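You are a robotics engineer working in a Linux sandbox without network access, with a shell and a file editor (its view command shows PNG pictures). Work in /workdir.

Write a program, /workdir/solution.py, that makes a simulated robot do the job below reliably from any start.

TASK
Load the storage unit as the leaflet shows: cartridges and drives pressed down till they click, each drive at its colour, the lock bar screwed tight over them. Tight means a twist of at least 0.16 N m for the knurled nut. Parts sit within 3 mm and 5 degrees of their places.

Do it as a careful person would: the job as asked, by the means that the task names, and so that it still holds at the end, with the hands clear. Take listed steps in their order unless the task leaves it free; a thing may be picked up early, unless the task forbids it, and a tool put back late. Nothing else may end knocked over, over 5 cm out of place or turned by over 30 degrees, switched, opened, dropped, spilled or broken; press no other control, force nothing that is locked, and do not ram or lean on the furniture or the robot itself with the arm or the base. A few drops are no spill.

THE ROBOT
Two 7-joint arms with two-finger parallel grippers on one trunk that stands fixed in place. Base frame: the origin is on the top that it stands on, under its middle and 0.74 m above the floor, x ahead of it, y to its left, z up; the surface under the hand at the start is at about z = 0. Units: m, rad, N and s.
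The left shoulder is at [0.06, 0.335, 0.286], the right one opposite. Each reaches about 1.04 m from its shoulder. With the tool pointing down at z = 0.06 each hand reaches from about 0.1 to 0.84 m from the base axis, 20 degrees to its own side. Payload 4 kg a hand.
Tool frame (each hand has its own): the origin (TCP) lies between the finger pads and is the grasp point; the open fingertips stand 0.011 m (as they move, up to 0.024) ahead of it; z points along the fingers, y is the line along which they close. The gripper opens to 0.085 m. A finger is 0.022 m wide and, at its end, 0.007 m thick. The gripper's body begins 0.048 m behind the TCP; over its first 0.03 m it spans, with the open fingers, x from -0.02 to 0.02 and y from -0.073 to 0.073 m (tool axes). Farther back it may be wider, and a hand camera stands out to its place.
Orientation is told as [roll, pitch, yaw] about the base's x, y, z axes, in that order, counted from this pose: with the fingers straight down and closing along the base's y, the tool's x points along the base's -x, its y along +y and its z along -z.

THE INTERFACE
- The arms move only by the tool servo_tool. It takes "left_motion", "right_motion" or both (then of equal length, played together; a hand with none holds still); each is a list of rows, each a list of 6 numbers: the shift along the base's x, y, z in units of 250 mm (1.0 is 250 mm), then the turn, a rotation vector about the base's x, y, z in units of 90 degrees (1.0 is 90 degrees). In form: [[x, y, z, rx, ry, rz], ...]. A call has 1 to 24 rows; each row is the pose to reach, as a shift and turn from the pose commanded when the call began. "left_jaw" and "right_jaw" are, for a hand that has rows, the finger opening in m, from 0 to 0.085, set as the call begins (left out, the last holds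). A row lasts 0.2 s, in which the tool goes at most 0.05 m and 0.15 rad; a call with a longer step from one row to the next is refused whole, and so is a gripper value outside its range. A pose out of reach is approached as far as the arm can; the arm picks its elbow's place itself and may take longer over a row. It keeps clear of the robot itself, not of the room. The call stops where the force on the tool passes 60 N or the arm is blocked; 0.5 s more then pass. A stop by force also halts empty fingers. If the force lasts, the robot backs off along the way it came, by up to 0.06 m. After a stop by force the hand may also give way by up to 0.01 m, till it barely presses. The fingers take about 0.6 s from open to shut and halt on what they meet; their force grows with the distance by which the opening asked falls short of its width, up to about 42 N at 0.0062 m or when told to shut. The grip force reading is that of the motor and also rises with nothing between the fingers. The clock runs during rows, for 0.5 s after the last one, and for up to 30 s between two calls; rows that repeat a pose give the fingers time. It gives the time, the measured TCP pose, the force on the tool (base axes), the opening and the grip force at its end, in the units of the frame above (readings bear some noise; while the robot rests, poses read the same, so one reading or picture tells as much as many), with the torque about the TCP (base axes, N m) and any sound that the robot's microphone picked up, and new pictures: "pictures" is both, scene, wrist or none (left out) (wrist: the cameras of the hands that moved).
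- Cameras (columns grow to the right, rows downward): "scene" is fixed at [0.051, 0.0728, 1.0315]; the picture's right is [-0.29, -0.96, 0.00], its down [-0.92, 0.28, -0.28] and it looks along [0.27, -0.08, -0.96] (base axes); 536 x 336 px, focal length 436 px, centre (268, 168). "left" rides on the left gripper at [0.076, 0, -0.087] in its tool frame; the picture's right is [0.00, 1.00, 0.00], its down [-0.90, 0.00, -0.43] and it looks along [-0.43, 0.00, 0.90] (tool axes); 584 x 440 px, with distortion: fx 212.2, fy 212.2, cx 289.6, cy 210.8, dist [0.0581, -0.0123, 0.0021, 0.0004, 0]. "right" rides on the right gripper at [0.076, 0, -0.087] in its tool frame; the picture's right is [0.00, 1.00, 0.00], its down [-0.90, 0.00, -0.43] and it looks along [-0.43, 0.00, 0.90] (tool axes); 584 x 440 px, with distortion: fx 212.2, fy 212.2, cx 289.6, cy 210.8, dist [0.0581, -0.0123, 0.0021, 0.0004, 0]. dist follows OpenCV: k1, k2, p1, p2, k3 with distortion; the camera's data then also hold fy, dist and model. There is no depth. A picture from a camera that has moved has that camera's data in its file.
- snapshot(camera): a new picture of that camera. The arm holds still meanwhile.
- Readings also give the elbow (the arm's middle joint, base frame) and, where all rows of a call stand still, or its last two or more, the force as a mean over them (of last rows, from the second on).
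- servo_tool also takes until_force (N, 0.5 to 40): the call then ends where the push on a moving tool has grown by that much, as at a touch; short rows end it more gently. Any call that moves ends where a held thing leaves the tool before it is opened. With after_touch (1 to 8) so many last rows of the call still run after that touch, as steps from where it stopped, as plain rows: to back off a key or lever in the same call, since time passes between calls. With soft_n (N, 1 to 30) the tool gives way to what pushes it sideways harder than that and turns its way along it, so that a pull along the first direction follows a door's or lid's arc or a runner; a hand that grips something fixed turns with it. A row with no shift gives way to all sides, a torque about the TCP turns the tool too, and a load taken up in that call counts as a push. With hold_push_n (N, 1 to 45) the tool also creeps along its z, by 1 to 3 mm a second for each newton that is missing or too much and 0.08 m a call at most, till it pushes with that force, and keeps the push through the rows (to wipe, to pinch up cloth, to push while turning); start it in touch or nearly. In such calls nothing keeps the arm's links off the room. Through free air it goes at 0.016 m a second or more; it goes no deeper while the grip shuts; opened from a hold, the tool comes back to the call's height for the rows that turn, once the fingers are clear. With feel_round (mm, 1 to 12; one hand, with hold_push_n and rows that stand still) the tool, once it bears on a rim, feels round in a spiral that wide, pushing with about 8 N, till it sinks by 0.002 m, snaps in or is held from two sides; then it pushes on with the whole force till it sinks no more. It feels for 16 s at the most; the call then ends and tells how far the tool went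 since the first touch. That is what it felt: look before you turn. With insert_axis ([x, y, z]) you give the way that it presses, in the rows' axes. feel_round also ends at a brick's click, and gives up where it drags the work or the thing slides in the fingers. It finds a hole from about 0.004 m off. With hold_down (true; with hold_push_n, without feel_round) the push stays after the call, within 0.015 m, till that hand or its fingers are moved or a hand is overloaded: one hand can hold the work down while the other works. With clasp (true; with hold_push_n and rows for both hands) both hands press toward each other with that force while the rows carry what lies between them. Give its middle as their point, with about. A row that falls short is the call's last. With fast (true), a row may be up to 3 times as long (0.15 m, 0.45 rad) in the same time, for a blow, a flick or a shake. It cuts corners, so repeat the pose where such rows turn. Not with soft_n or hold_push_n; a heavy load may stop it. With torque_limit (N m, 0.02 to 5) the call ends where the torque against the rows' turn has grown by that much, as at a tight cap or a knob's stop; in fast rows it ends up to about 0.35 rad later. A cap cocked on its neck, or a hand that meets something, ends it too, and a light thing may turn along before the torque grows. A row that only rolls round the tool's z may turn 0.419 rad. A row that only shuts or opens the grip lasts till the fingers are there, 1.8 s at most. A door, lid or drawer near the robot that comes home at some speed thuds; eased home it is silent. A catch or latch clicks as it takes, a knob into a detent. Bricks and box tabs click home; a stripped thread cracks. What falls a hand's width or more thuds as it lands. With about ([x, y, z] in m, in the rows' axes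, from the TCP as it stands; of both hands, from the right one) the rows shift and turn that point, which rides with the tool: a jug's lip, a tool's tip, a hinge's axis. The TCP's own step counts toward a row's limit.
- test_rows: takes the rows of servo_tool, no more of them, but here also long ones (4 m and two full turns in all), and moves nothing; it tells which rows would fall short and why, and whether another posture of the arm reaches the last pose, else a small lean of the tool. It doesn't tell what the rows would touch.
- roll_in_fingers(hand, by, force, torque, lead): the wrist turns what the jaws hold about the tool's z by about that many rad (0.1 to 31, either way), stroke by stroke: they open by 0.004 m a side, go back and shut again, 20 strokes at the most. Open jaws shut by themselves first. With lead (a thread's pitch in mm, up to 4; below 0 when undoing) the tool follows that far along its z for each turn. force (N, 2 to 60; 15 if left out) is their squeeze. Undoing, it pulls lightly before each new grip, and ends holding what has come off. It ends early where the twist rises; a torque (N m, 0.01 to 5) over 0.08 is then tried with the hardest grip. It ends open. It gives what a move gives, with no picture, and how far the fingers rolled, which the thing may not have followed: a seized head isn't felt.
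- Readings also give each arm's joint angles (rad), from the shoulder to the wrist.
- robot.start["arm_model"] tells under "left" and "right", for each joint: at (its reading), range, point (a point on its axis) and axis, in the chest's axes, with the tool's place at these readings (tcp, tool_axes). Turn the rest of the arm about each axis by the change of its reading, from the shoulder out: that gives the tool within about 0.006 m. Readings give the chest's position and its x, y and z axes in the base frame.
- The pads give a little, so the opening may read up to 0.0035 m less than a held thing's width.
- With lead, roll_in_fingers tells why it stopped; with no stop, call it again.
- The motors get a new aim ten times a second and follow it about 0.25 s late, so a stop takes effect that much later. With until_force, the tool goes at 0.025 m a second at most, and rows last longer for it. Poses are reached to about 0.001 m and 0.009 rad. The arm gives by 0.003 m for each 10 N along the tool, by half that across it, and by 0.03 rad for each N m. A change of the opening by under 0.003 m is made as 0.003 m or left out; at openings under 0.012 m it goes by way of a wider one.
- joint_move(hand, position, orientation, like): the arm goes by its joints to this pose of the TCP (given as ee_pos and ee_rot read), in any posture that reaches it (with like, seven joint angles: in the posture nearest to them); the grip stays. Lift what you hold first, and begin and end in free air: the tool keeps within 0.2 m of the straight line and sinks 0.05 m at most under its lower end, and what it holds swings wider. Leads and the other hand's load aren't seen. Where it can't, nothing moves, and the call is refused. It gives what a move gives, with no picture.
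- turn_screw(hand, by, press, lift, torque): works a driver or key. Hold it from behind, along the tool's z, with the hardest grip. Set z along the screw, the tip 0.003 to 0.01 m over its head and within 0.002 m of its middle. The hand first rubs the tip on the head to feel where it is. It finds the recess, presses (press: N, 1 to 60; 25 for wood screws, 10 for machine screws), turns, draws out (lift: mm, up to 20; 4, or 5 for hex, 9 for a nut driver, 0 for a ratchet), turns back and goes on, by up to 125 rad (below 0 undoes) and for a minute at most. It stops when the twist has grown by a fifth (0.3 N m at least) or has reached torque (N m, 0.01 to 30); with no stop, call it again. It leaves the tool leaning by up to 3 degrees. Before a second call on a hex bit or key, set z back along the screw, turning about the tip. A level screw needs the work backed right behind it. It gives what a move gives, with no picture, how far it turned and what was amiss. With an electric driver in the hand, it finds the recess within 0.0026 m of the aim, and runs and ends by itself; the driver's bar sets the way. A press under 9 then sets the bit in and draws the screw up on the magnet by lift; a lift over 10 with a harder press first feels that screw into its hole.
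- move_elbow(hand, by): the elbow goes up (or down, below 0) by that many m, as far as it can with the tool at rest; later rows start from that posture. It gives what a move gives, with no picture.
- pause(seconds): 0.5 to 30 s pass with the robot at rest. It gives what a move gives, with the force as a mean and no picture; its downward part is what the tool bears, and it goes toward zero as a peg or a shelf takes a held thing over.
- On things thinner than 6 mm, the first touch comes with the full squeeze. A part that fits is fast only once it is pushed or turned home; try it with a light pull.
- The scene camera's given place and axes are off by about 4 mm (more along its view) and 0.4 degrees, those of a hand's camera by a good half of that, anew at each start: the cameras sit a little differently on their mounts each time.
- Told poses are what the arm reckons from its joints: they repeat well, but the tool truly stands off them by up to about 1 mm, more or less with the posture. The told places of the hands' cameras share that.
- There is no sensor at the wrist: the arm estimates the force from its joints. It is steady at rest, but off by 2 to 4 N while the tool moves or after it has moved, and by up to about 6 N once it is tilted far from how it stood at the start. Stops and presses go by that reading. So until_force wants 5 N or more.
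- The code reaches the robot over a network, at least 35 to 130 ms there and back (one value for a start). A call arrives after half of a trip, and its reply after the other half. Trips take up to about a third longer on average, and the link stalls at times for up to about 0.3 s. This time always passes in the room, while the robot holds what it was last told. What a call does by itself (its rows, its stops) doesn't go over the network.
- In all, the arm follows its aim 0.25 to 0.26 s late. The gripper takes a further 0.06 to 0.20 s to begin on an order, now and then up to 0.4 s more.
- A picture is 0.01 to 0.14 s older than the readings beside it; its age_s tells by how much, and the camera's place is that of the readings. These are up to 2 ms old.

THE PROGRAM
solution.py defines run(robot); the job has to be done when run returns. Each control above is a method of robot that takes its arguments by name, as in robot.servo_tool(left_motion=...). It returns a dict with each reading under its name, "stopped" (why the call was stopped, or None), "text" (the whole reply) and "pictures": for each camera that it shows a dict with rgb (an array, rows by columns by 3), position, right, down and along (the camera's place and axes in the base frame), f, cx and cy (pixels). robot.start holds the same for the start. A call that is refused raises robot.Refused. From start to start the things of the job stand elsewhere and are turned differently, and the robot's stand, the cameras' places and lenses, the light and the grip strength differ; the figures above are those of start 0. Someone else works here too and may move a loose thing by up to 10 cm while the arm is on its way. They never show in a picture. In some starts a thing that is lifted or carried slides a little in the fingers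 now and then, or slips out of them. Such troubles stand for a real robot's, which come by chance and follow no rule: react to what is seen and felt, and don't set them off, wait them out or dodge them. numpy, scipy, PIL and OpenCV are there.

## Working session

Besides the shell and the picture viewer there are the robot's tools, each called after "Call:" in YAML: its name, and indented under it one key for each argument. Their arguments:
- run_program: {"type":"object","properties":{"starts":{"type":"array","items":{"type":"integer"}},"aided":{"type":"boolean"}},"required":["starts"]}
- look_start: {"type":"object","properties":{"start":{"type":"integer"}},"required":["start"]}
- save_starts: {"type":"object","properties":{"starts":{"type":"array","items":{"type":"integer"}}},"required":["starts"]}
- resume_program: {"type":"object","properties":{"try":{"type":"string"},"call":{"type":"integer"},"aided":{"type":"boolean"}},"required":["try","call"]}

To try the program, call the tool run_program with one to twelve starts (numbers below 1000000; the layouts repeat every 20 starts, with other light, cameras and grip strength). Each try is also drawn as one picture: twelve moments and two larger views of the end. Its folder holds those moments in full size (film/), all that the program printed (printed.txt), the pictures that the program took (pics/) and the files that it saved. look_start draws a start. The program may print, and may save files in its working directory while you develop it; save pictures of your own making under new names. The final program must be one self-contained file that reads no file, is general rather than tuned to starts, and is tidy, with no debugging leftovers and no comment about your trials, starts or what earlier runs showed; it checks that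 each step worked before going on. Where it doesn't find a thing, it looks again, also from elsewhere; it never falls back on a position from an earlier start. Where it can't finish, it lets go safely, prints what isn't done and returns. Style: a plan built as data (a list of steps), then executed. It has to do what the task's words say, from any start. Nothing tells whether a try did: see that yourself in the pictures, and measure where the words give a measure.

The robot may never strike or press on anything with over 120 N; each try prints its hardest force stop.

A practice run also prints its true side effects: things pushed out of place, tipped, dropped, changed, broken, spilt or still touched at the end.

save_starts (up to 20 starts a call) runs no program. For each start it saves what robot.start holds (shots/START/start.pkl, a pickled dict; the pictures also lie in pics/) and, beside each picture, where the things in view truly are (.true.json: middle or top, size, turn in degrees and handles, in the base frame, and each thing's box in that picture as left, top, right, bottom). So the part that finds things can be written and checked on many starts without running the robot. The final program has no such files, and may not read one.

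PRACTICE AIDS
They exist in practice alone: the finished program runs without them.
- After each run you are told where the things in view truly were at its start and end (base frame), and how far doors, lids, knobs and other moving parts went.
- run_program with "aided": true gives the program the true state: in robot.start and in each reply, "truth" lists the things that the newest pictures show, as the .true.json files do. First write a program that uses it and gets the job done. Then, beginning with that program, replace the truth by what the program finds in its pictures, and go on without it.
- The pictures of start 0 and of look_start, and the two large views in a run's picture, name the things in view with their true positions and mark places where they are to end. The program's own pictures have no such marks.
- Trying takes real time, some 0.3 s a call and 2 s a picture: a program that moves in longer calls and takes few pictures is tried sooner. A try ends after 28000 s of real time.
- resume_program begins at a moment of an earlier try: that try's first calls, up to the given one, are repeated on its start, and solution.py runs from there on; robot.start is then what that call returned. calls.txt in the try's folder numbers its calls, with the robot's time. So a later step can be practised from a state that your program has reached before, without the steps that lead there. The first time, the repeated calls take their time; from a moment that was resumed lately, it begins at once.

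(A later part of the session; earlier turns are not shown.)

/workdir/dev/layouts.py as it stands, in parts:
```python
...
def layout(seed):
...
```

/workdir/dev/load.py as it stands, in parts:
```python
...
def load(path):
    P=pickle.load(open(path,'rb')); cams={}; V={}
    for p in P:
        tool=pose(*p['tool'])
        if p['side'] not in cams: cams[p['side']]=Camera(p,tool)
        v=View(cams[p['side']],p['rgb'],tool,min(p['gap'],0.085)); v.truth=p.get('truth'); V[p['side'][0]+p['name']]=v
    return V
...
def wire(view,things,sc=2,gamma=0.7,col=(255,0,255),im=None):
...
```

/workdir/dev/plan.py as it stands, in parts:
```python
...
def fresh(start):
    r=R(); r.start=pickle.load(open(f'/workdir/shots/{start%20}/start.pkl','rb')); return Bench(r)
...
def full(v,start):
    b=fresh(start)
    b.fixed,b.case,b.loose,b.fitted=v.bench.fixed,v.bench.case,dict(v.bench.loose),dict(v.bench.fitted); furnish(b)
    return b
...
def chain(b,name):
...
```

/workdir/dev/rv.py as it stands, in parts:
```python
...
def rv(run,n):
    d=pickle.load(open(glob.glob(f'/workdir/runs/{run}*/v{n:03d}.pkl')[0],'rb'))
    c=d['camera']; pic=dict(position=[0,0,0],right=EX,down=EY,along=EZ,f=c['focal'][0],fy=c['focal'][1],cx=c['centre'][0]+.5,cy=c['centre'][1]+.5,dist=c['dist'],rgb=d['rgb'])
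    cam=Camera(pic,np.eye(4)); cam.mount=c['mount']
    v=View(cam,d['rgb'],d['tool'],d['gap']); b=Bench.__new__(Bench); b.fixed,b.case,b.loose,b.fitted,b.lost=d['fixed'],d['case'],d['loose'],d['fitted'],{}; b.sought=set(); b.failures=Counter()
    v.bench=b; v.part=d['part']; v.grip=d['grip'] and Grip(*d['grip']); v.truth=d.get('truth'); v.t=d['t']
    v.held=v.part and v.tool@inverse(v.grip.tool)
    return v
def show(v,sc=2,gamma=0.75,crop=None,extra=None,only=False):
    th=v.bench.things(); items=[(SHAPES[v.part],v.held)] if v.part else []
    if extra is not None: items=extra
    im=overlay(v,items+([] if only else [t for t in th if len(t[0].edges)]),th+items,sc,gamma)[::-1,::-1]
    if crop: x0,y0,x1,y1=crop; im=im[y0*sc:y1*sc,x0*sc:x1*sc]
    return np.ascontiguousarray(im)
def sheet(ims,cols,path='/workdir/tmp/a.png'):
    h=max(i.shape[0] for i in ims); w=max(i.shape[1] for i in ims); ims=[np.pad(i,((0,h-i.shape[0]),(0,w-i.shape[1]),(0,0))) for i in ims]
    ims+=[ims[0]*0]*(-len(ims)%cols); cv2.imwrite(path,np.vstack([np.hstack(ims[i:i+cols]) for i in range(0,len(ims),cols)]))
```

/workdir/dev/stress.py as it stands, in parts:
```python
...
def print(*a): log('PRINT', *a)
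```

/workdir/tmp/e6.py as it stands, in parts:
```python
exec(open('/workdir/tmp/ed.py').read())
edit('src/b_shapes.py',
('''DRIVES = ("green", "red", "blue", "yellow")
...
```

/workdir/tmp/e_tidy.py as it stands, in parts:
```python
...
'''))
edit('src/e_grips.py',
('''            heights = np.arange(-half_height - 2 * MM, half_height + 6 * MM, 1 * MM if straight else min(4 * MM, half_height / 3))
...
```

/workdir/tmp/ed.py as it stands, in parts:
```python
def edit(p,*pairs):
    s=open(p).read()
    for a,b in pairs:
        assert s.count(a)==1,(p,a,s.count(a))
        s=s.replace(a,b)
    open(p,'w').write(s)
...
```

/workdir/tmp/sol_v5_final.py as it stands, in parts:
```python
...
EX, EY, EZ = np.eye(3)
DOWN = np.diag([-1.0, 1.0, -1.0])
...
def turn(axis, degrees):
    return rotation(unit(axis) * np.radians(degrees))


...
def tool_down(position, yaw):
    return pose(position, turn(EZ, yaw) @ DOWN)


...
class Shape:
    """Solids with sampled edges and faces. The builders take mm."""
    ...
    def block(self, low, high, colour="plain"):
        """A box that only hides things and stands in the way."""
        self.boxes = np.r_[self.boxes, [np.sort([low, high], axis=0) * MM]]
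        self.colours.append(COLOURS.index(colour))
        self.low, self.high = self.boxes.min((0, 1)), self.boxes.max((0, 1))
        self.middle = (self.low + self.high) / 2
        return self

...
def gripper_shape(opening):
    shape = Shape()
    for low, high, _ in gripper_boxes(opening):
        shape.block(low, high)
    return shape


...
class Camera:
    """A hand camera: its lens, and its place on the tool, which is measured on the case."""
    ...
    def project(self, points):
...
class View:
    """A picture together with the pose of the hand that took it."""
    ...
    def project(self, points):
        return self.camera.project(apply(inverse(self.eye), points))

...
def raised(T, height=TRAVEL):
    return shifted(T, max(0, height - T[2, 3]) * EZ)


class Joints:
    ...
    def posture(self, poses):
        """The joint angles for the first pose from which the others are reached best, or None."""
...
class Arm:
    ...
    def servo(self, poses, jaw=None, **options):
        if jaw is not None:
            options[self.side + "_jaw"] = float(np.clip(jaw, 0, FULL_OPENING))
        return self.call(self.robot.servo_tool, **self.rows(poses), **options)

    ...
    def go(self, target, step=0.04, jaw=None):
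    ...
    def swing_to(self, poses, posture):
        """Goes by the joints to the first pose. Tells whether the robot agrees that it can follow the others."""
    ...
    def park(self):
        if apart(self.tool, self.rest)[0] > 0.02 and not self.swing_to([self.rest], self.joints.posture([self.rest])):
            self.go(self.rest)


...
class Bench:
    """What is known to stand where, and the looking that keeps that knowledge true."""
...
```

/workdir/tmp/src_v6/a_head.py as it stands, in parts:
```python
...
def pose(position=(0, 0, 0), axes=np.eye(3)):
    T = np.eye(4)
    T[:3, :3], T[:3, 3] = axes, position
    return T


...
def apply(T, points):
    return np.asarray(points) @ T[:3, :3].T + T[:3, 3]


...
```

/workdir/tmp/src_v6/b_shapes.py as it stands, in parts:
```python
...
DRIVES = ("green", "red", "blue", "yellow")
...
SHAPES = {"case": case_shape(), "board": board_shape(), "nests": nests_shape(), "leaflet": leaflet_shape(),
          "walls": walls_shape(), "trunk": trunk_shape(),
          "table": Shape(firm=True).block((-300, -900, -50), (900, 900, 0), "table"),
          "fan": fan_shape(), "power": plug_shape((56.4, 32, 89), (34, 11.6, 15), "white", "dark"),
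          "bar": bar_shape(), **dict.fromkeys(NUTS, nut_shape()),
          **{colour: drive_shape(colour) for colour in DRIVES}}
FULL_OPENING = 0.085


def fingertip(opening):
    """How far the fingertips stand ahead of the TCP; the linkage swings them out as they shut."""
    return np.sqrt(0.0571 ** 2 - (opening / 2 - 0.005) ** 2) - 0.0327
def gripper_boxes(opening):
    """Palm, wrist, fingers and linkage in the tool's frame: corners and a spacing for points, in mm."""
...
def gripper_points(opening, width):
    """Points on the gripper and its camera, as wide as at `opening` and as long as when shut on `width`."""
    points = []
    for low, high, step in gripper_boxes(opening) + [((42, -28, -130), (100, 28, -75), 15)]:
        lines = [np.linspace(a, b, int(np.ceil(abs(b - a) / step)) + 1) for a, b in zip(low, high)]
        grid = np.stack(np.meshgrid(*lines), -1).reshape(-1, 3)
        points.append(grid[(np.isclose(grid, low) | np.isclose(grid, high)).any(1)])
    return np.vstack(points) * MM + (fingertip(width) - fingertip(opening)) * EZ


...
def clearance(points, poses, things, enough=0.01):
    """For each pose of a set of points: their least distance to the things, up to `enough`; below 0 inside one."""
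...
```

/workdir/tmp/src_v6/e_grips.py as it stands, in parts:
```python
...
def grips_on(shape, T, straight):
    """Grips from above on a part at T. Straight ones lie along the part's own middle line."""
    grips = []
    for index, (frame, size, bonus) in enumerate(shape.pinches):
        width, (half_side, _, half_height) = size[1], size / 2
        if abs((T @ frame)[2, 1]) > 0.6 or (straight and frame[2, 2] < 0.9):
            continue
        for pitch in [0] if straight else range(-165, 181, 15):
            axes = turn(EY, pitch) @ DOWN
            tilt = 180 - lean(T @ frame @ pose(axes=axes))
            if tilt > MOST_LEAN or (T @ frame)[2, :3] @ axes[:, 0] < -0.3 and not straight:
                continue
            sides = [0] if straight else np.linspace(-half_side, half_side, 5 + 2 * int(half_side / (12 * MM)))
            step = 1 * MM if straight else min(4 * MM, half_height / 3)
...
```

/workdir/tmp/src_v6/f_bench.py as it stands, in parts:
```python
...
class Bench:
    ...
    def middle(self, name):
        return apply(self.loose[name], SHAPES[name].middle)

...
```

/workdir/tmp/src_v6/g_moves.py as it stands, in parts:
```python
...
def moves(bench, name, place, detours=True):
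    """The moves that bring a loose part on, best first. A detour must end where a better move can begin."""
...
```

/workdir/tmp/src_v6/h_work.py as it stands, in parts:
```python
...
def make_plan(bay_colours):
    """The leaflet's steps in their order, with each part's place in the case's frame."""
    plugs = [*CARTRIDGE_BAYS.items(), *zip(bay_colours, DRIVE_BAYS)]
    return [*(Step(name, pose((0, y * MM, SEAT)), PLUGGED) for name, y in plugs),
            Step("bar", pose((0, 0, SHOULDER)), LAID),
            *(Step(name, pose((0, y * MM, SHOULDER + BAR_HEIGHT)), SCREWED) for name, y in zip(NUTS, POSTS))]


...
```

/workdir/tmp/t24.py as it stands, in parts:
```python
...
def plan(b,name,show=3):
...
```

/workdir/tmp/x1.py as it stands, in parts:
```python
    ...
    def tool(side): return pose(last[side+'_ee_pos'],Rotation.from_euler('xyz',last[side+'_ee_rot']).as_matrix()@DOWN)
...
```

```bash
cd /workdir; export OMP_NUM_THREADS=1 OPENBLAS_NUM_THREADS=1; cat > tmp/q201.py <<'E'
exec(open('/workdir/dev/plan.py').read())
for n in (125,133,141,149):
    v=rv('026_start201',n); b=full(v,201)
    print(n,'tool',v.tool[:3,3],'z',v.tool[:3,2],'x',v.tool[:3,0],'y',v.tool[:3,1],'case',b.case[:3,3], 'nut',b.middle('nut 1'), b.loose['nut 1'][:3,2])
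    for lift in (0.012,):
        nut=b.middle('nut 1')
        # stop pose: straight under the hover pose
        T=pose(np.r_[v.tool[:2,3],0],v.tool[:3,:3])
        # find z: pad at nut
        for z in np.arange(0.02,0.05,0.005):
            T[2,3]=z
            print(' z',round(z,3),{k:round(float(clearance(gripper_points(0.034,0.0236),T,[(SHAPES[k],P)],0.1)[0])*1e3,1) for k,P in {**b.fixed,'case':b.case}.items() if k in('case','board','trunk','nests')})
        print(' cam',apply(T,[0.076,0,-0.087]),'wrist',apply(T,[0,0,-0.25]))
sheet([show(rv('026_start201',n),sc=1,only=True) for n in (124,125,132,133)],2)
E
python3 tmp/q201.py
```

```text
125 tool [ 0.249 -0.03   0.077] z [-0.259  0.003 -0.966] x [-0.966  0.002  0.259] y [0.003 1.    0.002] case [ 0.354 -0.03   0.   ] nut [ 0.235 -0.03   0.018] [1. 0. 0.]
 z 0.02 {'trunk': 100.0, 'board': -3.4, 'nests': 100.0, 'case': 12.8}
 z 0.025 {'trunk': 100.0, 'board': -2.9, 'nests': 100.0, 'case': 15.6}
 z 0.03 {'trunk': 100.0, 'board': -2.1, 'nests': 100.0, 'case': 17.3}
 z 0.035 {'trunk': 100.0, 'board': 2.9, 'nests': 100.0, 'case': 18.7}
 z 0.04 {'trunk': 100.0, 'board': 7.9, 'nests': 100.0, 'case': 18.8}
 z 0.045 {'trunk': 100.0, 'board': 12.9, 'nests': 100.0, 'case': 19.7}
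 cam [ 0.198 -0.03   0.149] wrist [ 0.314 -0.031  0.286]
133 tool [ 0.248 -0.03   0.077] z [-0.261 -0.018 -0.965] x [-0.965 -0.002  0.261] y [-0.006  1.    -0.016] case [ 0.354 -0.03   0.   ] nut [ 0.234 -0.03   0.018] [1.   0.01 0.  ]
 z 0.02 {'trunk': 100.0, 'board': -3.5, 'nests': 100.0, 'case': 12.1}
 z 0.025 {'trunk': 100.0, 'board': -3.2, 'nests': 100.0, 'case': 16.6}
 z 0.03 {'trunk': 100.0, 'board': -2.4, 'nests': 100.0, 'case': 18.3}
 z 0.035 {'trunk': 100.0, 'board': 2.6, 'nests': 100.0, 'case': 19.7}
 z 0.04 {'trunk': 100.0, 'board': 7.6, 'nests': 100.0, 'case': 20.1}
 z 0.045 {'trunk': 100.0, 'board': 12.6, 'nests': 100.0, 'case': 20.7}
 cam [ 0.198 -0.028  0.149] wrist [ 0.313 -0.025  0.286]
141 tool [ 0.248 -0.03   0.077] z [-0.26  -0.004 -0.966] x [-0.966 -0.014  0.26 ] y [-0.014  1.     0.   ] case [ 0.354 -0.03   0.   ] nut [ 0.234 -0.031  0.018] [1.    0.016 0.   ]
 z 0.02 {'trunk': 100.0, 'board': -3.4, 'nests': 100.0, 'case': 12.9}
 z 0.025 {'trunk': 100.0, 'board': -2.8, 'nests': 100.0, 'case': 15.5}
 z 0.03 {'trunk': 100.0, 'board': -2.0, 'nests': 100.0, 'case': 17.2}
 z 0.035 {'trunk': 100.0, 'board': 3.0, 'nests': 100.0, 'case': 18.8}
 z 0.04 {'trunk': 100.0, 'board': 8.0, 'nests': 100.0, 'case': 18.8}
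 z 0.045 {'trunk': 100.0, 'board': 13.0, 'nests': 100.0, 'case': 19.7}
 cam [ 0.198 -0.031  0.149] wrist [ 0.313 -0.03   0.286]
149 tool [ 0.248 -0.029  0.077] z [-0.255 -0.082 -0.963] x [-0.966 -0.014  0.257] y [-0.034  0.997 -0.075] case [ 0.354 -0.03   0.   ] nut [ 0.234 -0.031  0.018] [1.    0.029 0.   ]
 z 0.02 {'trunk': 100.0, 'board': -3.5, 'nests': 97.6, 'case': 9.7}
 z 0.025 {'trunk': 100.0, 'board': -3.5, 'nests': 100.0, 'case': 14.7}
 z 0.03 {'trunk': 100.0, 'board': -3.5, 'nests': 100.0, 'case': 18.6}
 z 0.035 {'trunk': 100.0, 'board': 1.2, 'nests': 100.0, 'case': 20.2}
 z 0.04 {'trunk': 100.0, 'board': 6.2, 'nests': 100.0, 'case': 21.2}
 z 0.045 {'trunk': 100.0, 'board': 11.2, 'nests': 100.0, 'case': 22.5}
 cam [ 0.197 -0.023  0.148] wrist [ 0.312 -0.008  0.286]
```

View /workdir/tmp/a.png

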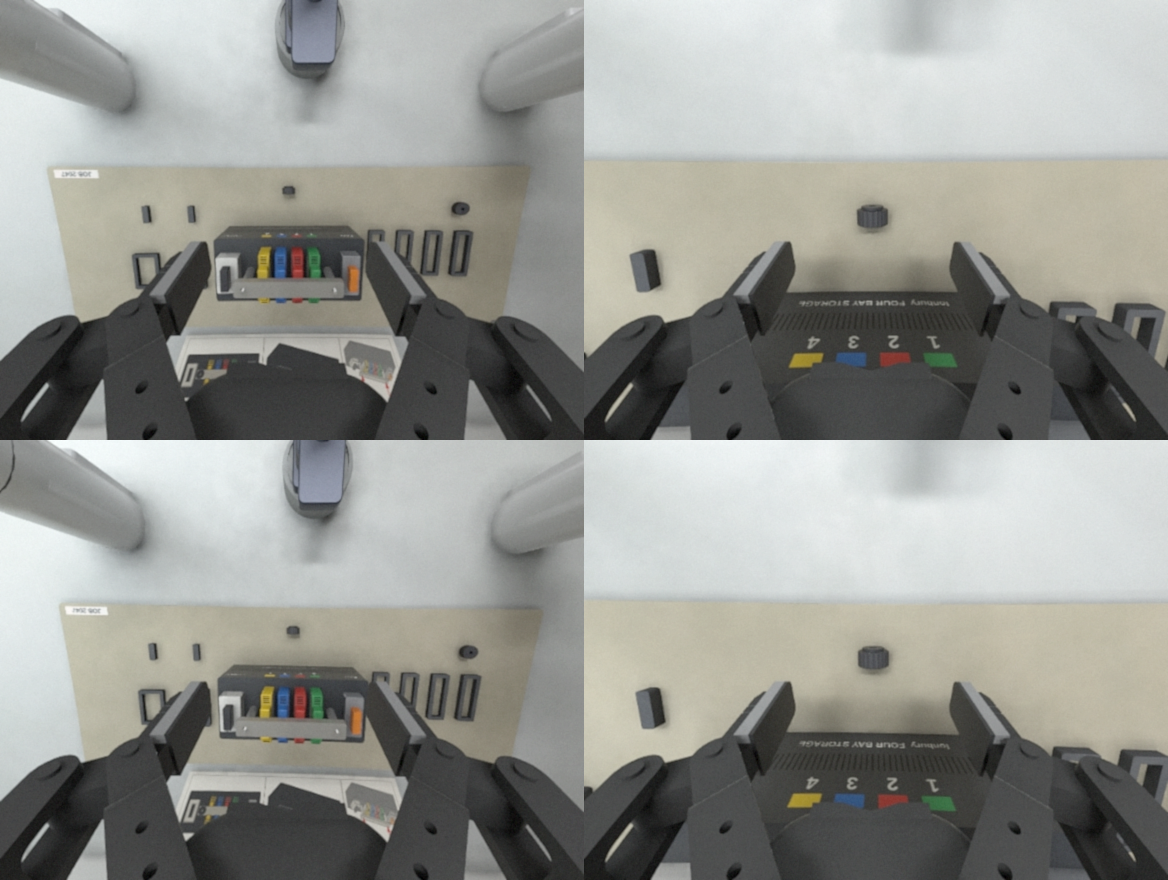

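```bash
cd /workdir; cat > dev/exp_wrist.py <<'E'
def run(robot):
    bench = Bench(robot); right, left = bench.arms
    out = []
    for yaw in (0, -90):
        T = tool_down((0.42, -0.12, 0.25), yaw)
        right.swing_to([raised(T)], right.joints.posture([raised(T), T])); right.go(T, jaw=0.034)
        if yaw == 0:
            L = pose((0.42, 0.08, 0.33), turn(EX, -65) @ turn(EZ, 90) @ DOWN)
            q = left.joints.posture([L]); print(q is not None and left.swing_to([L], q))
        r = left.servo([left.tool], 0.085, pictures="wrist")
        out.append((right.tool, right.gap, left.tool, r["pictures"]["left"]))
    import pickle; pickle.dump(out, open("W.pkl", "wb"))
E
python3 - <<'E'
import re
a=open('/workdir/tmp/sol_v5_final.py').read()+'\n\n'+open('/workdir/dev/exp_wrist.py').read()
open('/workdir/solution.py','w').write(a)
exec(open('/workdir/dev/load.py').read())
L = pose((0.42, 0.08, 0.33), turn(EX, -65) @ turn(EZ, 90) @ DOWN)
print(L[:3,2], L[:3,:3]@[-0.43,0,0.9], apply(L,[0.076,0,-0.087]))
E
```

```text
[ 0.    -0.906 -0.423] [ 0.    -0.634 -0.77 ] [0.42  0.127 0.436]
```

```bash
cd /workdir; sed -i 's/turn(EX, -65) @ turn(EZ, 90)/turn(EX, -65) @ turn(EZ, -90)/; s/pose((0.42, 0.08, 0.33)/pose((0.42, 0.04, 0.37)/' dev/exp_wrist.py; cat tmp/sol_v5_final.py dev/exp_wrist.py > solution.py; python3 - <<'E'
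exec(open('/workdir/dev/plan.py').read())
b=fresh(0)
L = pose((0.42, 0.04, 0.37), turn(EX, -65) @ turn(EZ, -90) @ DOWN)
print(L[:3,2], L[:3,:3]@[-0.43,0,0.9], apply(L,[0.076,0,-0.087]), b.arms[1].joints.posture([L]))
E
```

```text
[ 0.    -0.906 -0.423] [ 0.    -0.997  0.009] [0.42  0.151 0.338] [-0.044  0.269 -0.084  1.956 -1.216  1.271 -0.979]
```

Call:
run_program:
  starts: [0]

```text
start 0: the program ran to its end; ended at 24 s after 11 calls; force stops 0; side effects: none; picture: runs/027_start0/film.png
truly, at the start (base frame, m): lock bar middle [0.28, -0.25, 0.02], turned -90.0 degrees; green drive caddy middle [0.355, 0.186, 0.064], turned -90.0 degrees; red drive caddy middle [0.355, 0.29, 0.064], turned -90.0 degrees; blue drive caddy middle [0.355, 0.134, 0.064], turned -90.0 degrees; yellow drive caddy middle [0.355, 0.238, 0.064], turned -90.0 degrees; fan cartridge middle [0.45, -0.128, 0.019], turned -77.0 degrees; power cartridge middle [0.458, -0.286, 0.022], turned -54.0 degrees; knurled nut middle [0.214, 0.111, 0.013], turned -146.0 degrees; knurled nut middle [0.156, 0.144, 0.007], turned 47.0 degrees; storage case middle [0.355, -0.03, 0.078], turned -90.0 degrees; beige job board middle [0.355, -0.03, 0.008], turned -90.0 degrees; storage unit leaflet middle [0.63, -0.03, 0.133], turned -90.0 degrees
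truly, at the end (base frame, m): lock bar middle [0.28, -0.25, 0.02], turned -90.0 degrees; green drive caddy middle [0.355, 0.186, 0.064], turned -90.0 degrees; red drive caddy middle [0.355, 0.29, 0.064], turned -90.0 degrees; blue drive caddy middle [0.355, 0.134, 0.064], turned -90.0 degrees; yellow drive caddy middle [0.355, 0.238, 0.064], turned -90.0 degrees; fan cartridge middle [0.45, -0.128, 0.019], turned -77.0 degrees; power cartridge middle [0.458, -0.286, 0.022], turned -54.0 degrees; knurled nut middle [0.214, 0.111, 0.013], turned -146.0 degrees; knurled nut middle [0.156, 0.144, 0.007], turned 47.0 degrees; storage case middle [0.355, -0.03, 0.078], turned -90.0 degrees; beige job board middle [0.355, -0.03, 0.008], turned -90.0 degrees; storage unit leaflet middle [0.63, -0.03, 0.133], turned -90.0 degrees
True
```

```bash
cd /workdir; cp tmp/sol_v5_final.py solution.py; cat > tmp/qw.py <<'E'
exec(open('/workdir/dev/rv.py').read())
ims=[]
for tool,gap,lt,pic in pickle.load(open('/workdir/runs/027_start0/W.pkl','rb')):
    v=View(Camera(pic,lt),pic['rgb'],lt,0.085)
    sh=gripper_shape(gap).block((42,-28,-130),(100,28,-75))
    im=wire(v,[(sh,tool)],sc=4,gamma=0.55)
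    c=(v.project(apply(tool,[[0,0,-0.07]]))[0]*4).astype(int)
    im=np.pad(im,((500,500),(500,500),(0,0)))[c[1]+100:c[1]+900,c[0]+100:c[0]+900]
    ims.append(im)
sheet(ims,2)
E
python3 tmp/qw.py
```

```text
(no output)
```

View /workdir/tmp/a.png

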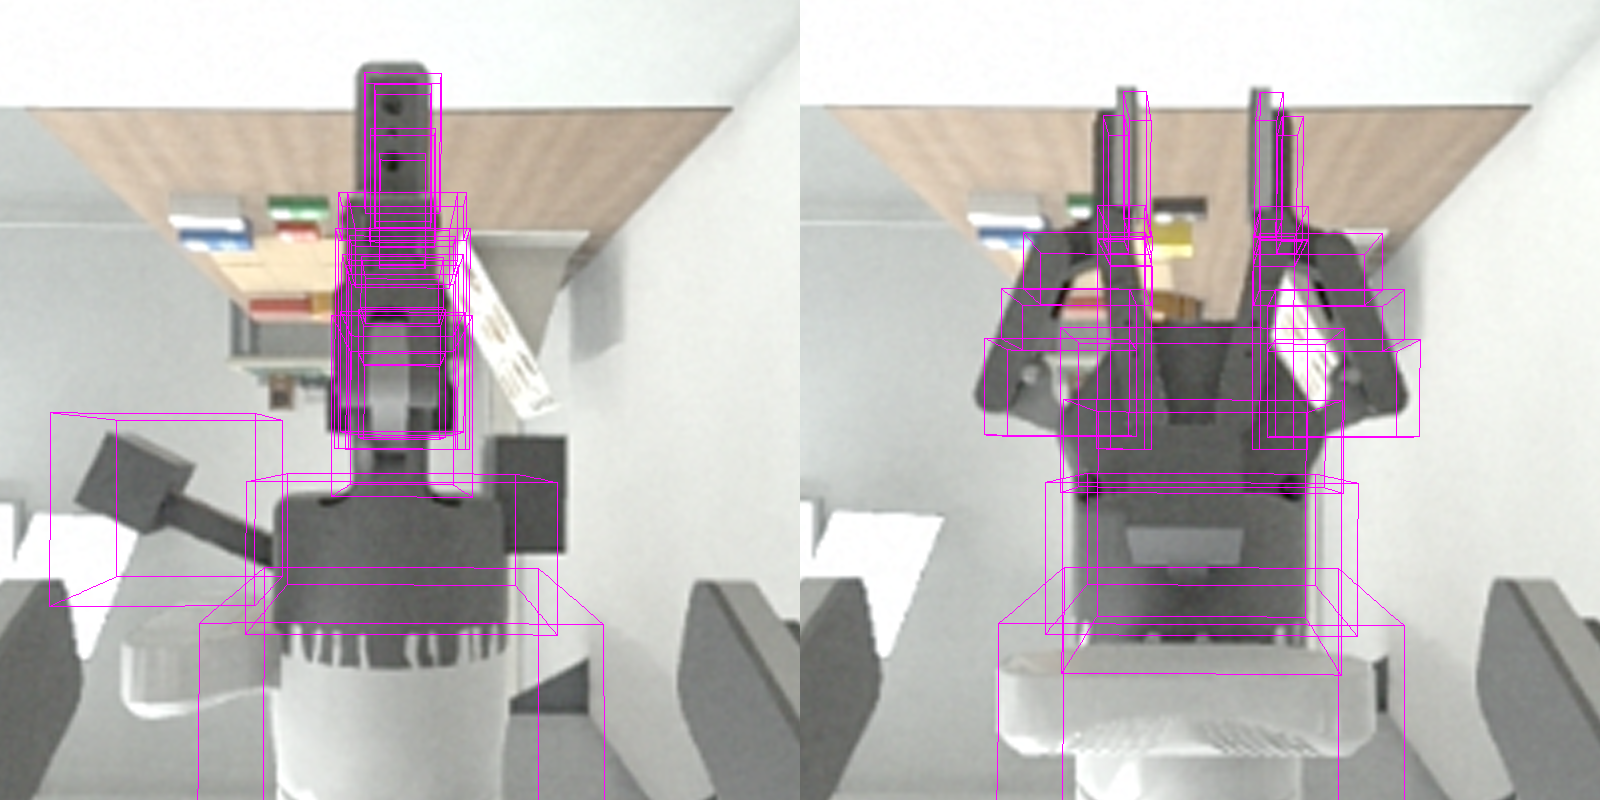

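```bash
cd /workdir; cat > dev/exp_wrist.py <<'E'
def run(robot):
    bench = Bench(robot); right, left = bench.arms
    out = []
    for shown, eye, s, yaws in ((right, left, 1, (-180, -270)), (left, right, -1, (180, 270))):
        eye.park()
        for i, yaw in enumerate(yaws):
            T = tool_down((0.42, -0.12 * s, 0.25), yaw)
            if i == 0:
                shown.park()
                shown.swing_to([raised(T)], shown.joints.posture([raised(T), T])); shown.go(T, jaw=0.034)
                L = pose((0.42, 0.04 * s, 0.37), turn(EX, -65 * s) @ turn(EZ, -90 * s) @ DOWN)
                q = eye.joints.posture([L]); print(q is not None and eye.swing_to([L], q))
            shown.go(T, jaw=0.034)
            r = eye.servo([eye.tool], 0.085, pictures="wrist")
            out.append((shown.tool, shown.gap, eye.tool, r["pictures"][eye.side]))
            import pickle; pickle.dump(out, open("W.pkl", "wb"))
        eye.park()
E
cat tmp/sol_v5_final.py dev/exp_wrist.py > solution.py
```

```text
(no output)
```

Call:
run_program:
  starts: [0]

```text
start 0: the program ran to its end; ended at 92 s after 29 calls; force stops 0; side effects: none; picture: runs/028_start0/film.png
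truly, at the start (base frame, m): lock bar middle [0.28, -0.25, 0.02], turned -90.0 degrees; green drive caddy middle [0.355, 0.186, 0.064], turned -90.0 degrees; red drive caddy middle [0.355, 0.29, 0.064], turned -90.0 degrees; blue drive caddy middle [0.355, 0.134, 0.064], turned -90.0 degrees; yellow drive caddy middle [0.355, 0.238, 0.064], turned -90.0 degrees; fan cartridge middle [0.45, -0.128, 0.019], turned -77.0 degrees; power cartridge middle [0.458, -0.286, 0.022], turned -54.0 degrees; knurled nut middle [0.214, 0.111, 0.013], turned -146.0 degrees; knurled nut middle [0.156, 0.144, 0.007], turned 47.0 degrees; storage case middle [0.355, -0.03, 0.078], turned -90.0 degrees; beige job board middle [0.355, -0.03, 0.008], turned -90.0 degrees; storage unit leaflet middle [0.63, -0.03, 0.133], turned -90.0 degrees
truly, at the end (base frame, m): lock bar middle [0.28, -0.25, 0.02], turned -90.0 degrees; green drive caddy middle [0.355, 0.186, 0.064], turned -90.0 degrees; red drive caddy middle [0.355, 0.29, 0.064], turned -90.0 degrees; blue drive caddy middle [0.355, 0.134, 0.064], turned -90.0 degrees; yellow drive caddy middle [0.355, 0.238, 0.064], turned -90.0 degrees; fan cartridge middle [0.45, -0.128, 0.019], turned -77.0 degrees; power cartridge middle [0.458, -0.286, 0.022], turned -54.0 degrees; knurled nut middle [0.214, 0.111, 0.013], turned -146.0 degrees; knurled nut middle [0.156, 0.144, 0.007], turned 47.0 degrees; storage case middle [0.355, -0.03, 0.078], turned -90.0 degrees; beige job board middle [0.355, -0.03, 0.008], turned -90.0 degrees; storage unit leaflet middle [0.63, -0.03, 0.133], turned -90.0 degrees
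True
True
```

```bash
cd /workdir; cp tmp/sol_v5_final.py solution.py; cat > tmp/qw.py <<'E'
exec(open('/workdir/dev/rv.py').read())
ims=[]
for tool,gap,lt,pic in pickle.load(open('/workdir/runs/028_start0/W.pkl','rb')):
    v=View(Camera(pic,lt),pic['rgb'],lt,0.085)
    sh=Shape().block((-56,-20,-120),(-30,20,-80)).block((42,-47,-175),(90,47,-135))
    im=wire(v,[(sh,tool)],sc=3,gamma=0.45)
    c=(v.project(apply(tool,[[0,0,-0.09]]))[0]*3).astype(int)
    im=np.pad(im,((500,500),(500,500),(0,0)))[c[1]+220:c[1]+820,c[0]+220:c[0]+780]
    ims.append(im)
sheet(ims,2)
E
python3 tmp/qw.py
```

```text
(no output)
```

View /workdir/tmp/a.png

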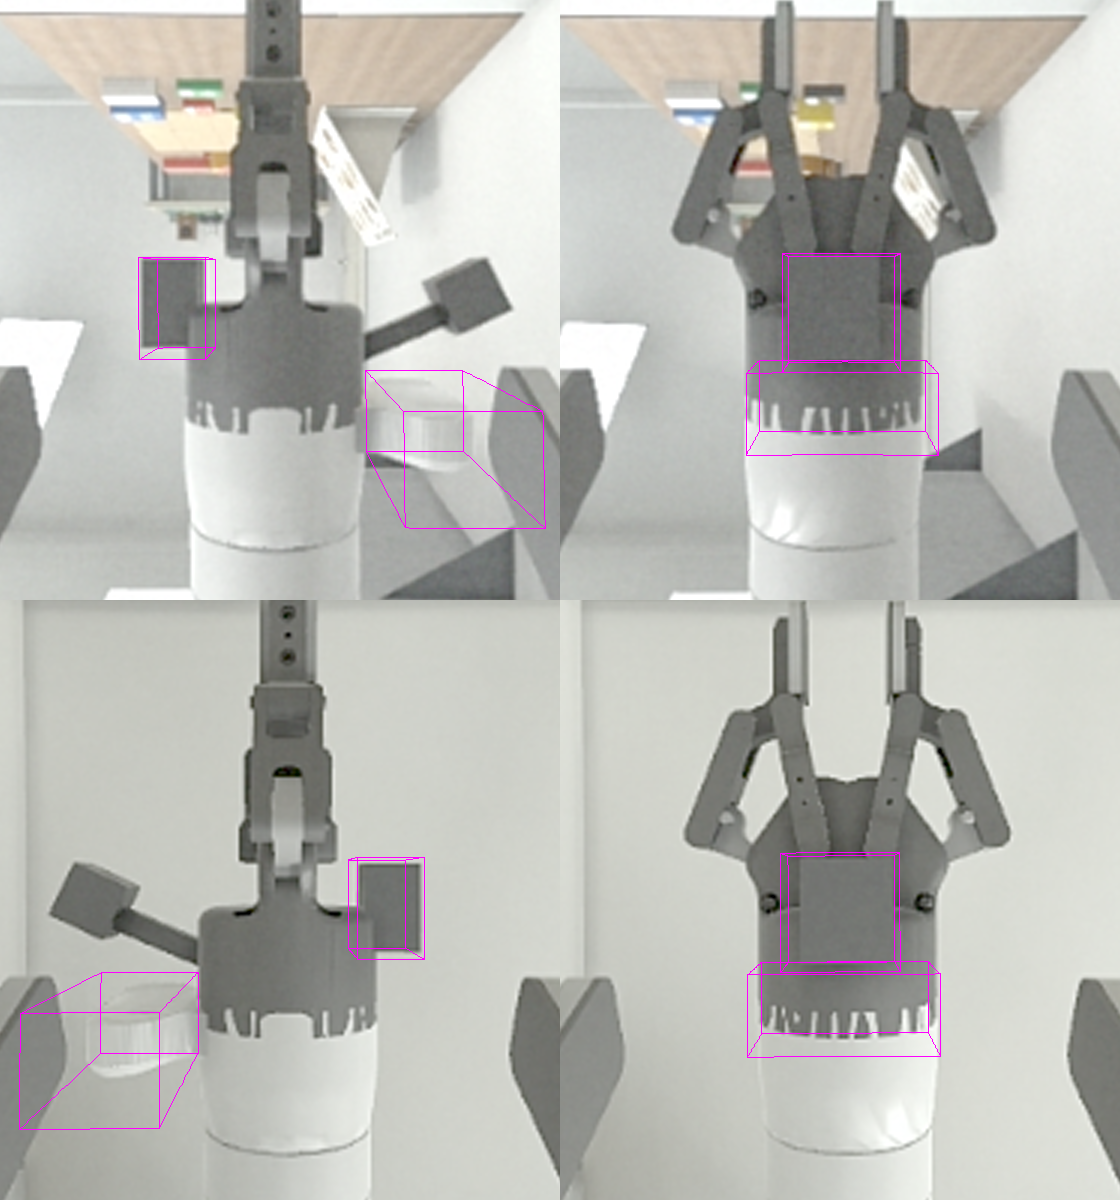

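```bash
cd /workdir; export OMP_NUM_THREADS=1 OPENBLAS_NUM_THREADS=1; python3 - <<'E'
exec(open('/workdir/tmp/ed.py').read())
edit('src/b_shapes.py',
('''FULL_OPENING = 0.085
''','''FULL_OPENING = 0.085
# The camera, the module behind it and the block on the gripper's back, given like the gripper's boxes.
FITTINGS = [((42, -28, -130), (100, 28, -75), 15), ((42, -47, -162), (75, 47, -135), 24),
            ((-56, -19, -120), (-30, 19, -80), 14)]
'''),
('''Points on the gripper and its camera,''','''Points on the gripper and its fittings,'''),
('''gripper_boxes(opening) + [((42, -28, -130), (100, 28, -75), 15)]:''','''gripper_boxes(opening) + FITTINGS:'''))
edit('src/e_grips.py',('''[2, 1]) > 0.6 or''','''[2, 1]) > 0.75 or'''))
E
grep -n -E "DROP|PRINT|move|search|RESULT|shoved" runs/026_start206/log.txt | grep -A14 "DROP blue" | cut -c1-170; cat dev/bench_plan.py dev/layouts.py | cut -c1-240
```

```text
240:1073s c536 p98 DROP blue 23 28 [0.304 -0.181 0.277]
241:1073s c536 p98 PRINT blue: it slipped out of the fingers
251:1121s c560 p104 search blue [[0.221 -0.205 0.037] 90.3]
254:1135s c562 p104 move blue right shove [[0.221 -0.238 0.037] 90.3] None 0 0 [-41.8 30.6 -22.3] lift 0.088
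258:1145s c570 p106 shoved [0.261 37.0 0.000] [1.5 39.2 1.9]
264:1172s c584 p109 search blue [[0.222 -0.205 0.037] 90.5]
267:1185s c586 p109 move blue right shove [[0.221 -0.238 0.037] 90.6] None 0 0 [-41.8 30.4 -22.6] lift 0.089
271:1195s c594 p111 shoved [0.407 37.0 0.000] [-0.509 36.6 -1.6]
276:1221s c608 p114 search blue [[0.222 -0.205 0.037] 90.6]
279:1234s c610 p114 move blue right shove [[0.221 -0.238 0.037] 90.6] None 0 0 [-41.5 30.6 -22.6] lift 0.089
283:1244s c618 p116 shoved [0.441 37.0 0.000] [-1.7 37.0 -1.4]
288:1270s c632 p119 search blue [[0.222 -0.205 0.037] 90.7]
291:1284s c634 p119 move blue right shove [[0.221 -0.238 0.038] 90.7] None 0 0 [-41.7 30.5 -22.7] lift 0.089
295:1295s c642 p121 shoved [0.408 37.0 0.000] [0.195 36.8 -0.996]
299:1321s c656 p124 search blue [[0.222 -0.205 0.037] 90.5]
exec(open('/workdir/dev/plan.py').read())
import re
D=pickle.load(open('/workdir/tmp/fallen.pkl','rb')); k,m=map(int,sys.argv[2].split('/'))
keys=[key for key in sorted(D) if re.search(sys.argv[1],f"{key[0][9:]}:{key[1]} {D[key]['name']}")]
for key in keys[k::m]:
    d=D[key]; v=rv(key[0],d['sets'][0][-1]); b=full(v,int(key[0][9:])); name=d['name']; b.fitted.pop(name,None); b.loose[name]=d['T']
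    print(f"{key[0][9:]}:{key[1]} s{d['sup']:.2f}",chain(b,name),flush=True)
exec(open('/workdir/dev/plan.py').read())
def layout(seed):
    g=np.random.default_rng(seed); b=fresh(seed)
    board=pose((g.choice([.305,.355]),g.choice([-.13,-.08,-.03,.02]),0))
    b.case=board; b.fixed.update(board=board,nests=board,walls=board,leaflet=board@LEAFLET_ON_BOARD); furnish(b)
    for n,y in zip(('blue','green','yellow','red'),(164,216,268,320)): b.loose[n]=board@pose((0,y*MM,BOARD_TOP))
    b.loose['bar']=board@pose((-75*MM,-220*MM,15*MM))
    for n,x,y in (('power',(-.03,.125),(-.35,-.2)),('fan',(-.01,.125),(-.22,-.06)),('nut 1',(-.25,-.06),(-.15,.34)),('nut 2',(-.25,-.06),(-.15,.34))):
        s=SHAPES[n]
        for _ in range(2000):
            R=turn(EZ,g.uniform(0,360))@(np.eye(3) if s.round or g.random()<.2 else turn(EX,90))
            T=pose((g.uniform(*x),g.uniform(*y),0)-R@s.middle,R); T=board@T
            on=abs(apply(inverse(board)@T,s.middle)[0])<.16
            T=shifted(T,(BOARD_TOP*on-lowest(s,T))*EZ)
            if clearance(s.hull(),shifted(T,.5*MM*EZ),b.things(n,'table',*['board']*int(on)))[0]>3*MM and apply(T,s.middle)[0]>.1: break
        b.loose[n]=T
    return b
if __name__=='__main__':
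  for seed in range(int(sys.argv[1]),int(sys.argv[2])):
    b=layout(seed); counts=[]
    for step in make_plan(DRIVES):
        if step.part in DRIVES or step.part=='bar': b.loose.pop(step.part); b.fitted[step.part]=step.place; continue
        line=chain(b,step.part); counts.append(line.count('|'))
        if 'NONE' in line or 'LOOP' in line or 'shove' in line or counts[-1]>2: print(seed,b.case[:2,3],line,flush=True)
    print('#',seed,counts,flush=True)
```

```bash
cd /workdir; export OMP_NUM_THREADS=1 OPENBLAS_NUM_THREADS=1; cat > tmp/q2.py <<'E'
exec(open('/workdir/dev/plan.py').read())
v=rv('026_start201',133); b=full(v,201); print(chain(b,'nut 1'))
v=rv('026_start206',106); b=full(v,206); T=b.loose['blue']; print(T[:3,:3].round(2), b.case[:3,3]); print(chain(b,'blue'))
sheet([show(rv('026_start206',n),sc=1,extra=[(SHAPES['blue'],T)],only=True) for n in (102,103,104,106)],2)
E
python3 tmp/q2.py
```

```text
nut 1 at [-120.   -0.   18.] lean90 | set down r (24, 165) m1.72 tilt1/15 yaw-89/-30 to [-120.    0.   18.] lean90 5.5s | set down l (11, -60) m1.13 tilt33/35 yaw52/90 to [-120.    0.   16.] lean25 1.7s | fit l (12, 0) m1.60 tilt0/0 yaw90/90 0.3s
[[-0.71 -0.7   0.01]
 [ 0.    0.01  1.  ]
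 [-0.7   0.71 -0.01]] [ 0.305 -0.13  -0.   ]
blue at [-84. -75.  37.] lean90 | set down r (3, 135) m1.73 tilt60/45 yaw-126/-90 to [  -2. -380.   43.] lean90 8.0s | set down r (6, -45) m1.78 tilt45/45 yaw90/60 to [  78. -380.   64.] lean0 3.8s | fit r (0, 0) m2.29 tilt0/0 yaw150/-90 0.7s
```

View /workdir/tmp/a.png

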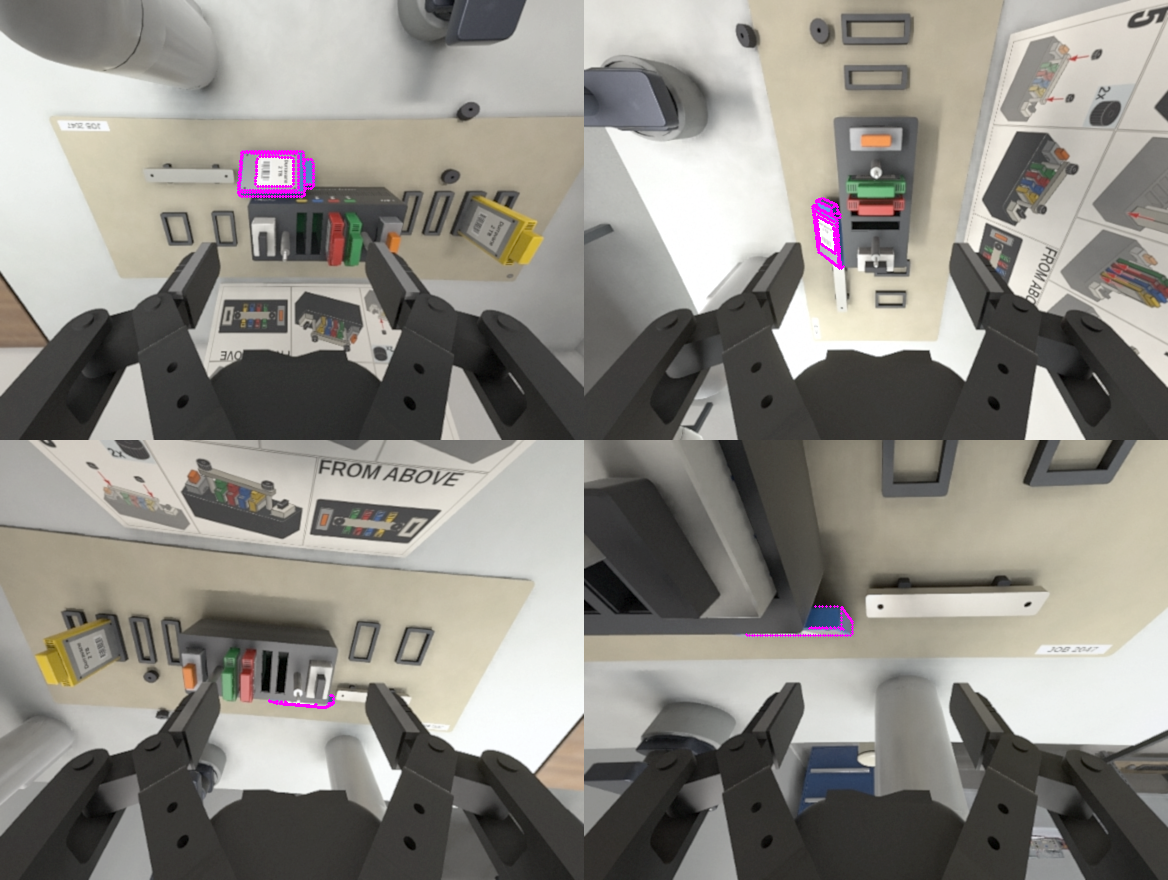

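```bash
cd /workdir; export OMP_NUM_THREADS=1 OPENBLAS_NUM_THREADS=1
(python3 dev/bench_plan.py '.' 0/2 > tmp/bp0.txt 2>&1 &  python3 dev/bench_plan.py '.' 1/2 > tmp/bp1.txt 2>&1; wait); cat tmp/bp0.txt tmp/bp1.txt | wc -l; cat tmp/bp0.txt tmp/bp1.txt | grep -E "NONE|LOOP|Error" | cut -c1-260; cat tmp/bp?.txt | grep -o -E " [0-9]+\.[0-9]s" | tr -d 's' | sort -n | tail -5
```

```text
87
102:193 s0.77 nut 2 at [-38. -67.  93.] lean1 | NONE 3.9s
 4.6
 4.7
 6.4
 6.6
 8.7
```

```bash
cd /workdir; export OMP_NUM_THREADS=1 OPENBLAS_NUM_THREADS=1; (timeout 560 python3 dev/layouts.py 0 45 > tmp/l0.txt 2>&1 &  timeout 560 python3 dev/layouts.py 45 90 > tmp/l1.txt 2>&1; wait); cat tmp/l0.txt tmp/l1.txt | grep -c '^#'; cat tmp/l0.txt tmp/l1.txt | grep -E "NONE|LOOP|Error" | cut -c1-300; cat tmp/l?.txt | grep -o -E " [0-9]+\.[0-9]s" | tr -d 's' | sort -n | tail -5; cat tmp/l?.txt | grep -c shove
```

```text
90
 3.2
 3.7
 4.0
 27.1
 67.0
4
```

```bash
cd /workdir; cat tmp/l?.txt | grep -E "shove| (27\.1|67\.0)s" | cut -c1-420; cat tmp/l?.txt | grep '^#' | awk '{$1="";$2=""; print}' | sort | uniq -c | sort -rn | head
```

```text
21 [0.305 0.02 ] nut 2 at [-186.  282.    7.] lean0 | shove l None m0.00 tilt40/40 yaw135/135 to [-217.  166.    7.] lean0 27.1s | fit r (11, 0) m1.71 tilt0/0 yaw-105/-105 0.4s
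36 [ 0.305 -0.13 ] fan at [ 93. -73.  19.] lean90 | shove r None m0.00 tilt20/20 yaw0/0 to [ 123. -125.   19.] lean90 2.0s | set down r (1, -60) m2.22 tilt30/60 yaw84/30 to [ 120. -380.   58.] lean0 1.0s | fit r (0, 0) m2.23 tilt0/0 yaw-150/-90 0.5s
39 [ 0.355 -0.03 ] nut 1 at [-229.  334.    7.] lean0 | shove l None m0.00 tilt40/40 yaw-165/-165 to [-198.  218.    7.] lean0 67.0s | fit r (13, 0) m1.74 tilt0/0 yaw-90/-90 0.3s
54 [ 0.305 -0.13 ] fan at [106. -65.  19.] lean90 | shove r None m0.00 tilt20/20 yaw-15/-15 to [128. -86.  19.] lean90 2.0s | set down r (1, -60) m1.96 tilt30/60 yaw84/30 to [ 120. -380.   58.] lean0 1.2s | fit r (0, 0) m2.23 tilt0/0 yaw-150/-90 0.5s
     15   [2, 1, 1, 1]
     15   [1, 1, 1, 1]
     10   [2, 3, 1, 1]
     10   [2, 2, 1, 1]
     10   [1, 3, 1, 1]
     10   [1, 2, 1, 1]
      8   [3, 1, 1, 1]
      6   [3, 3, 1, 1]
      3   [3, 2, 1, 1]
      1   [2, 3, 2, 1]
```

```bash
cd /workdir; export OMP_NUM_THREADS=1 OPENBLAS_NUM_THREADS=1; cat > tmp/q3.py <<'E'
__name__='x'
exec(open('/workdir/dev/layouts.py').read())
import cProfile,pstats
b=layout(39)
for step in make_plan(DRIVES):
    if step.part=='nut 1': break
    b.loose.pop(step.part); b.fitted[step.part]=step.place
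pr=cProfile.Profile(); pr.enable(); m=next(moves(b,'nut 1',step.place)); pr.disable()
pstats.Stats(pr).sort_stats('cumtime').print_stats(14)
E
python3 tmp/q3.py | tail -20 | cut -c1-150
```

```text
   Ordered by: cumulative time
   List reduced from 214 to 14 due to restriction <14>

   ncalls  tottime  percall  cumtime  percall filename:lineno(function)
        1    0.000    0.000   81.820   81.820 {built-in method builtins.next}
        2    0.007    0.004   81.820   40.910 /workdir/src/g_moves.py:151(moves)
        4    0.013    0.003   73.673   18.418 /workdir/src/g_moves.py:89(carries)
     6426   33.024    0.005   48.541    0.008 /workdir/src/b_shapes.py:324(clearance)
      235    0.118    0.001   44.574    0.190 /workdir/src/g_moves.py:24(route)
      236    0.044    0.000   28.700    0.122 /workdir/src/d_arm.py:65(posture)
    41960    1.264    0.000   26.771    0.001 /workdir/src/d_arm.py:42(solve)
     1177    0.370    0.000   26.728    0.023 /workdir/src/d_arm.py:53(follow)
   104235    7.508    0.000   20.039    0.000 /workdir/src/d_arm.py:31(forward)
   984941    7.549    0.000    7.549    0.000 {Rodrigues}
    81724    7.384    0.000    7.384    0.000 {method 'nonzero' of 'numpy.ndarray' objects}
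      146    0.051    0.000    7.068    0.048 /workdir/src/e_grips.py:10(with_room)
```

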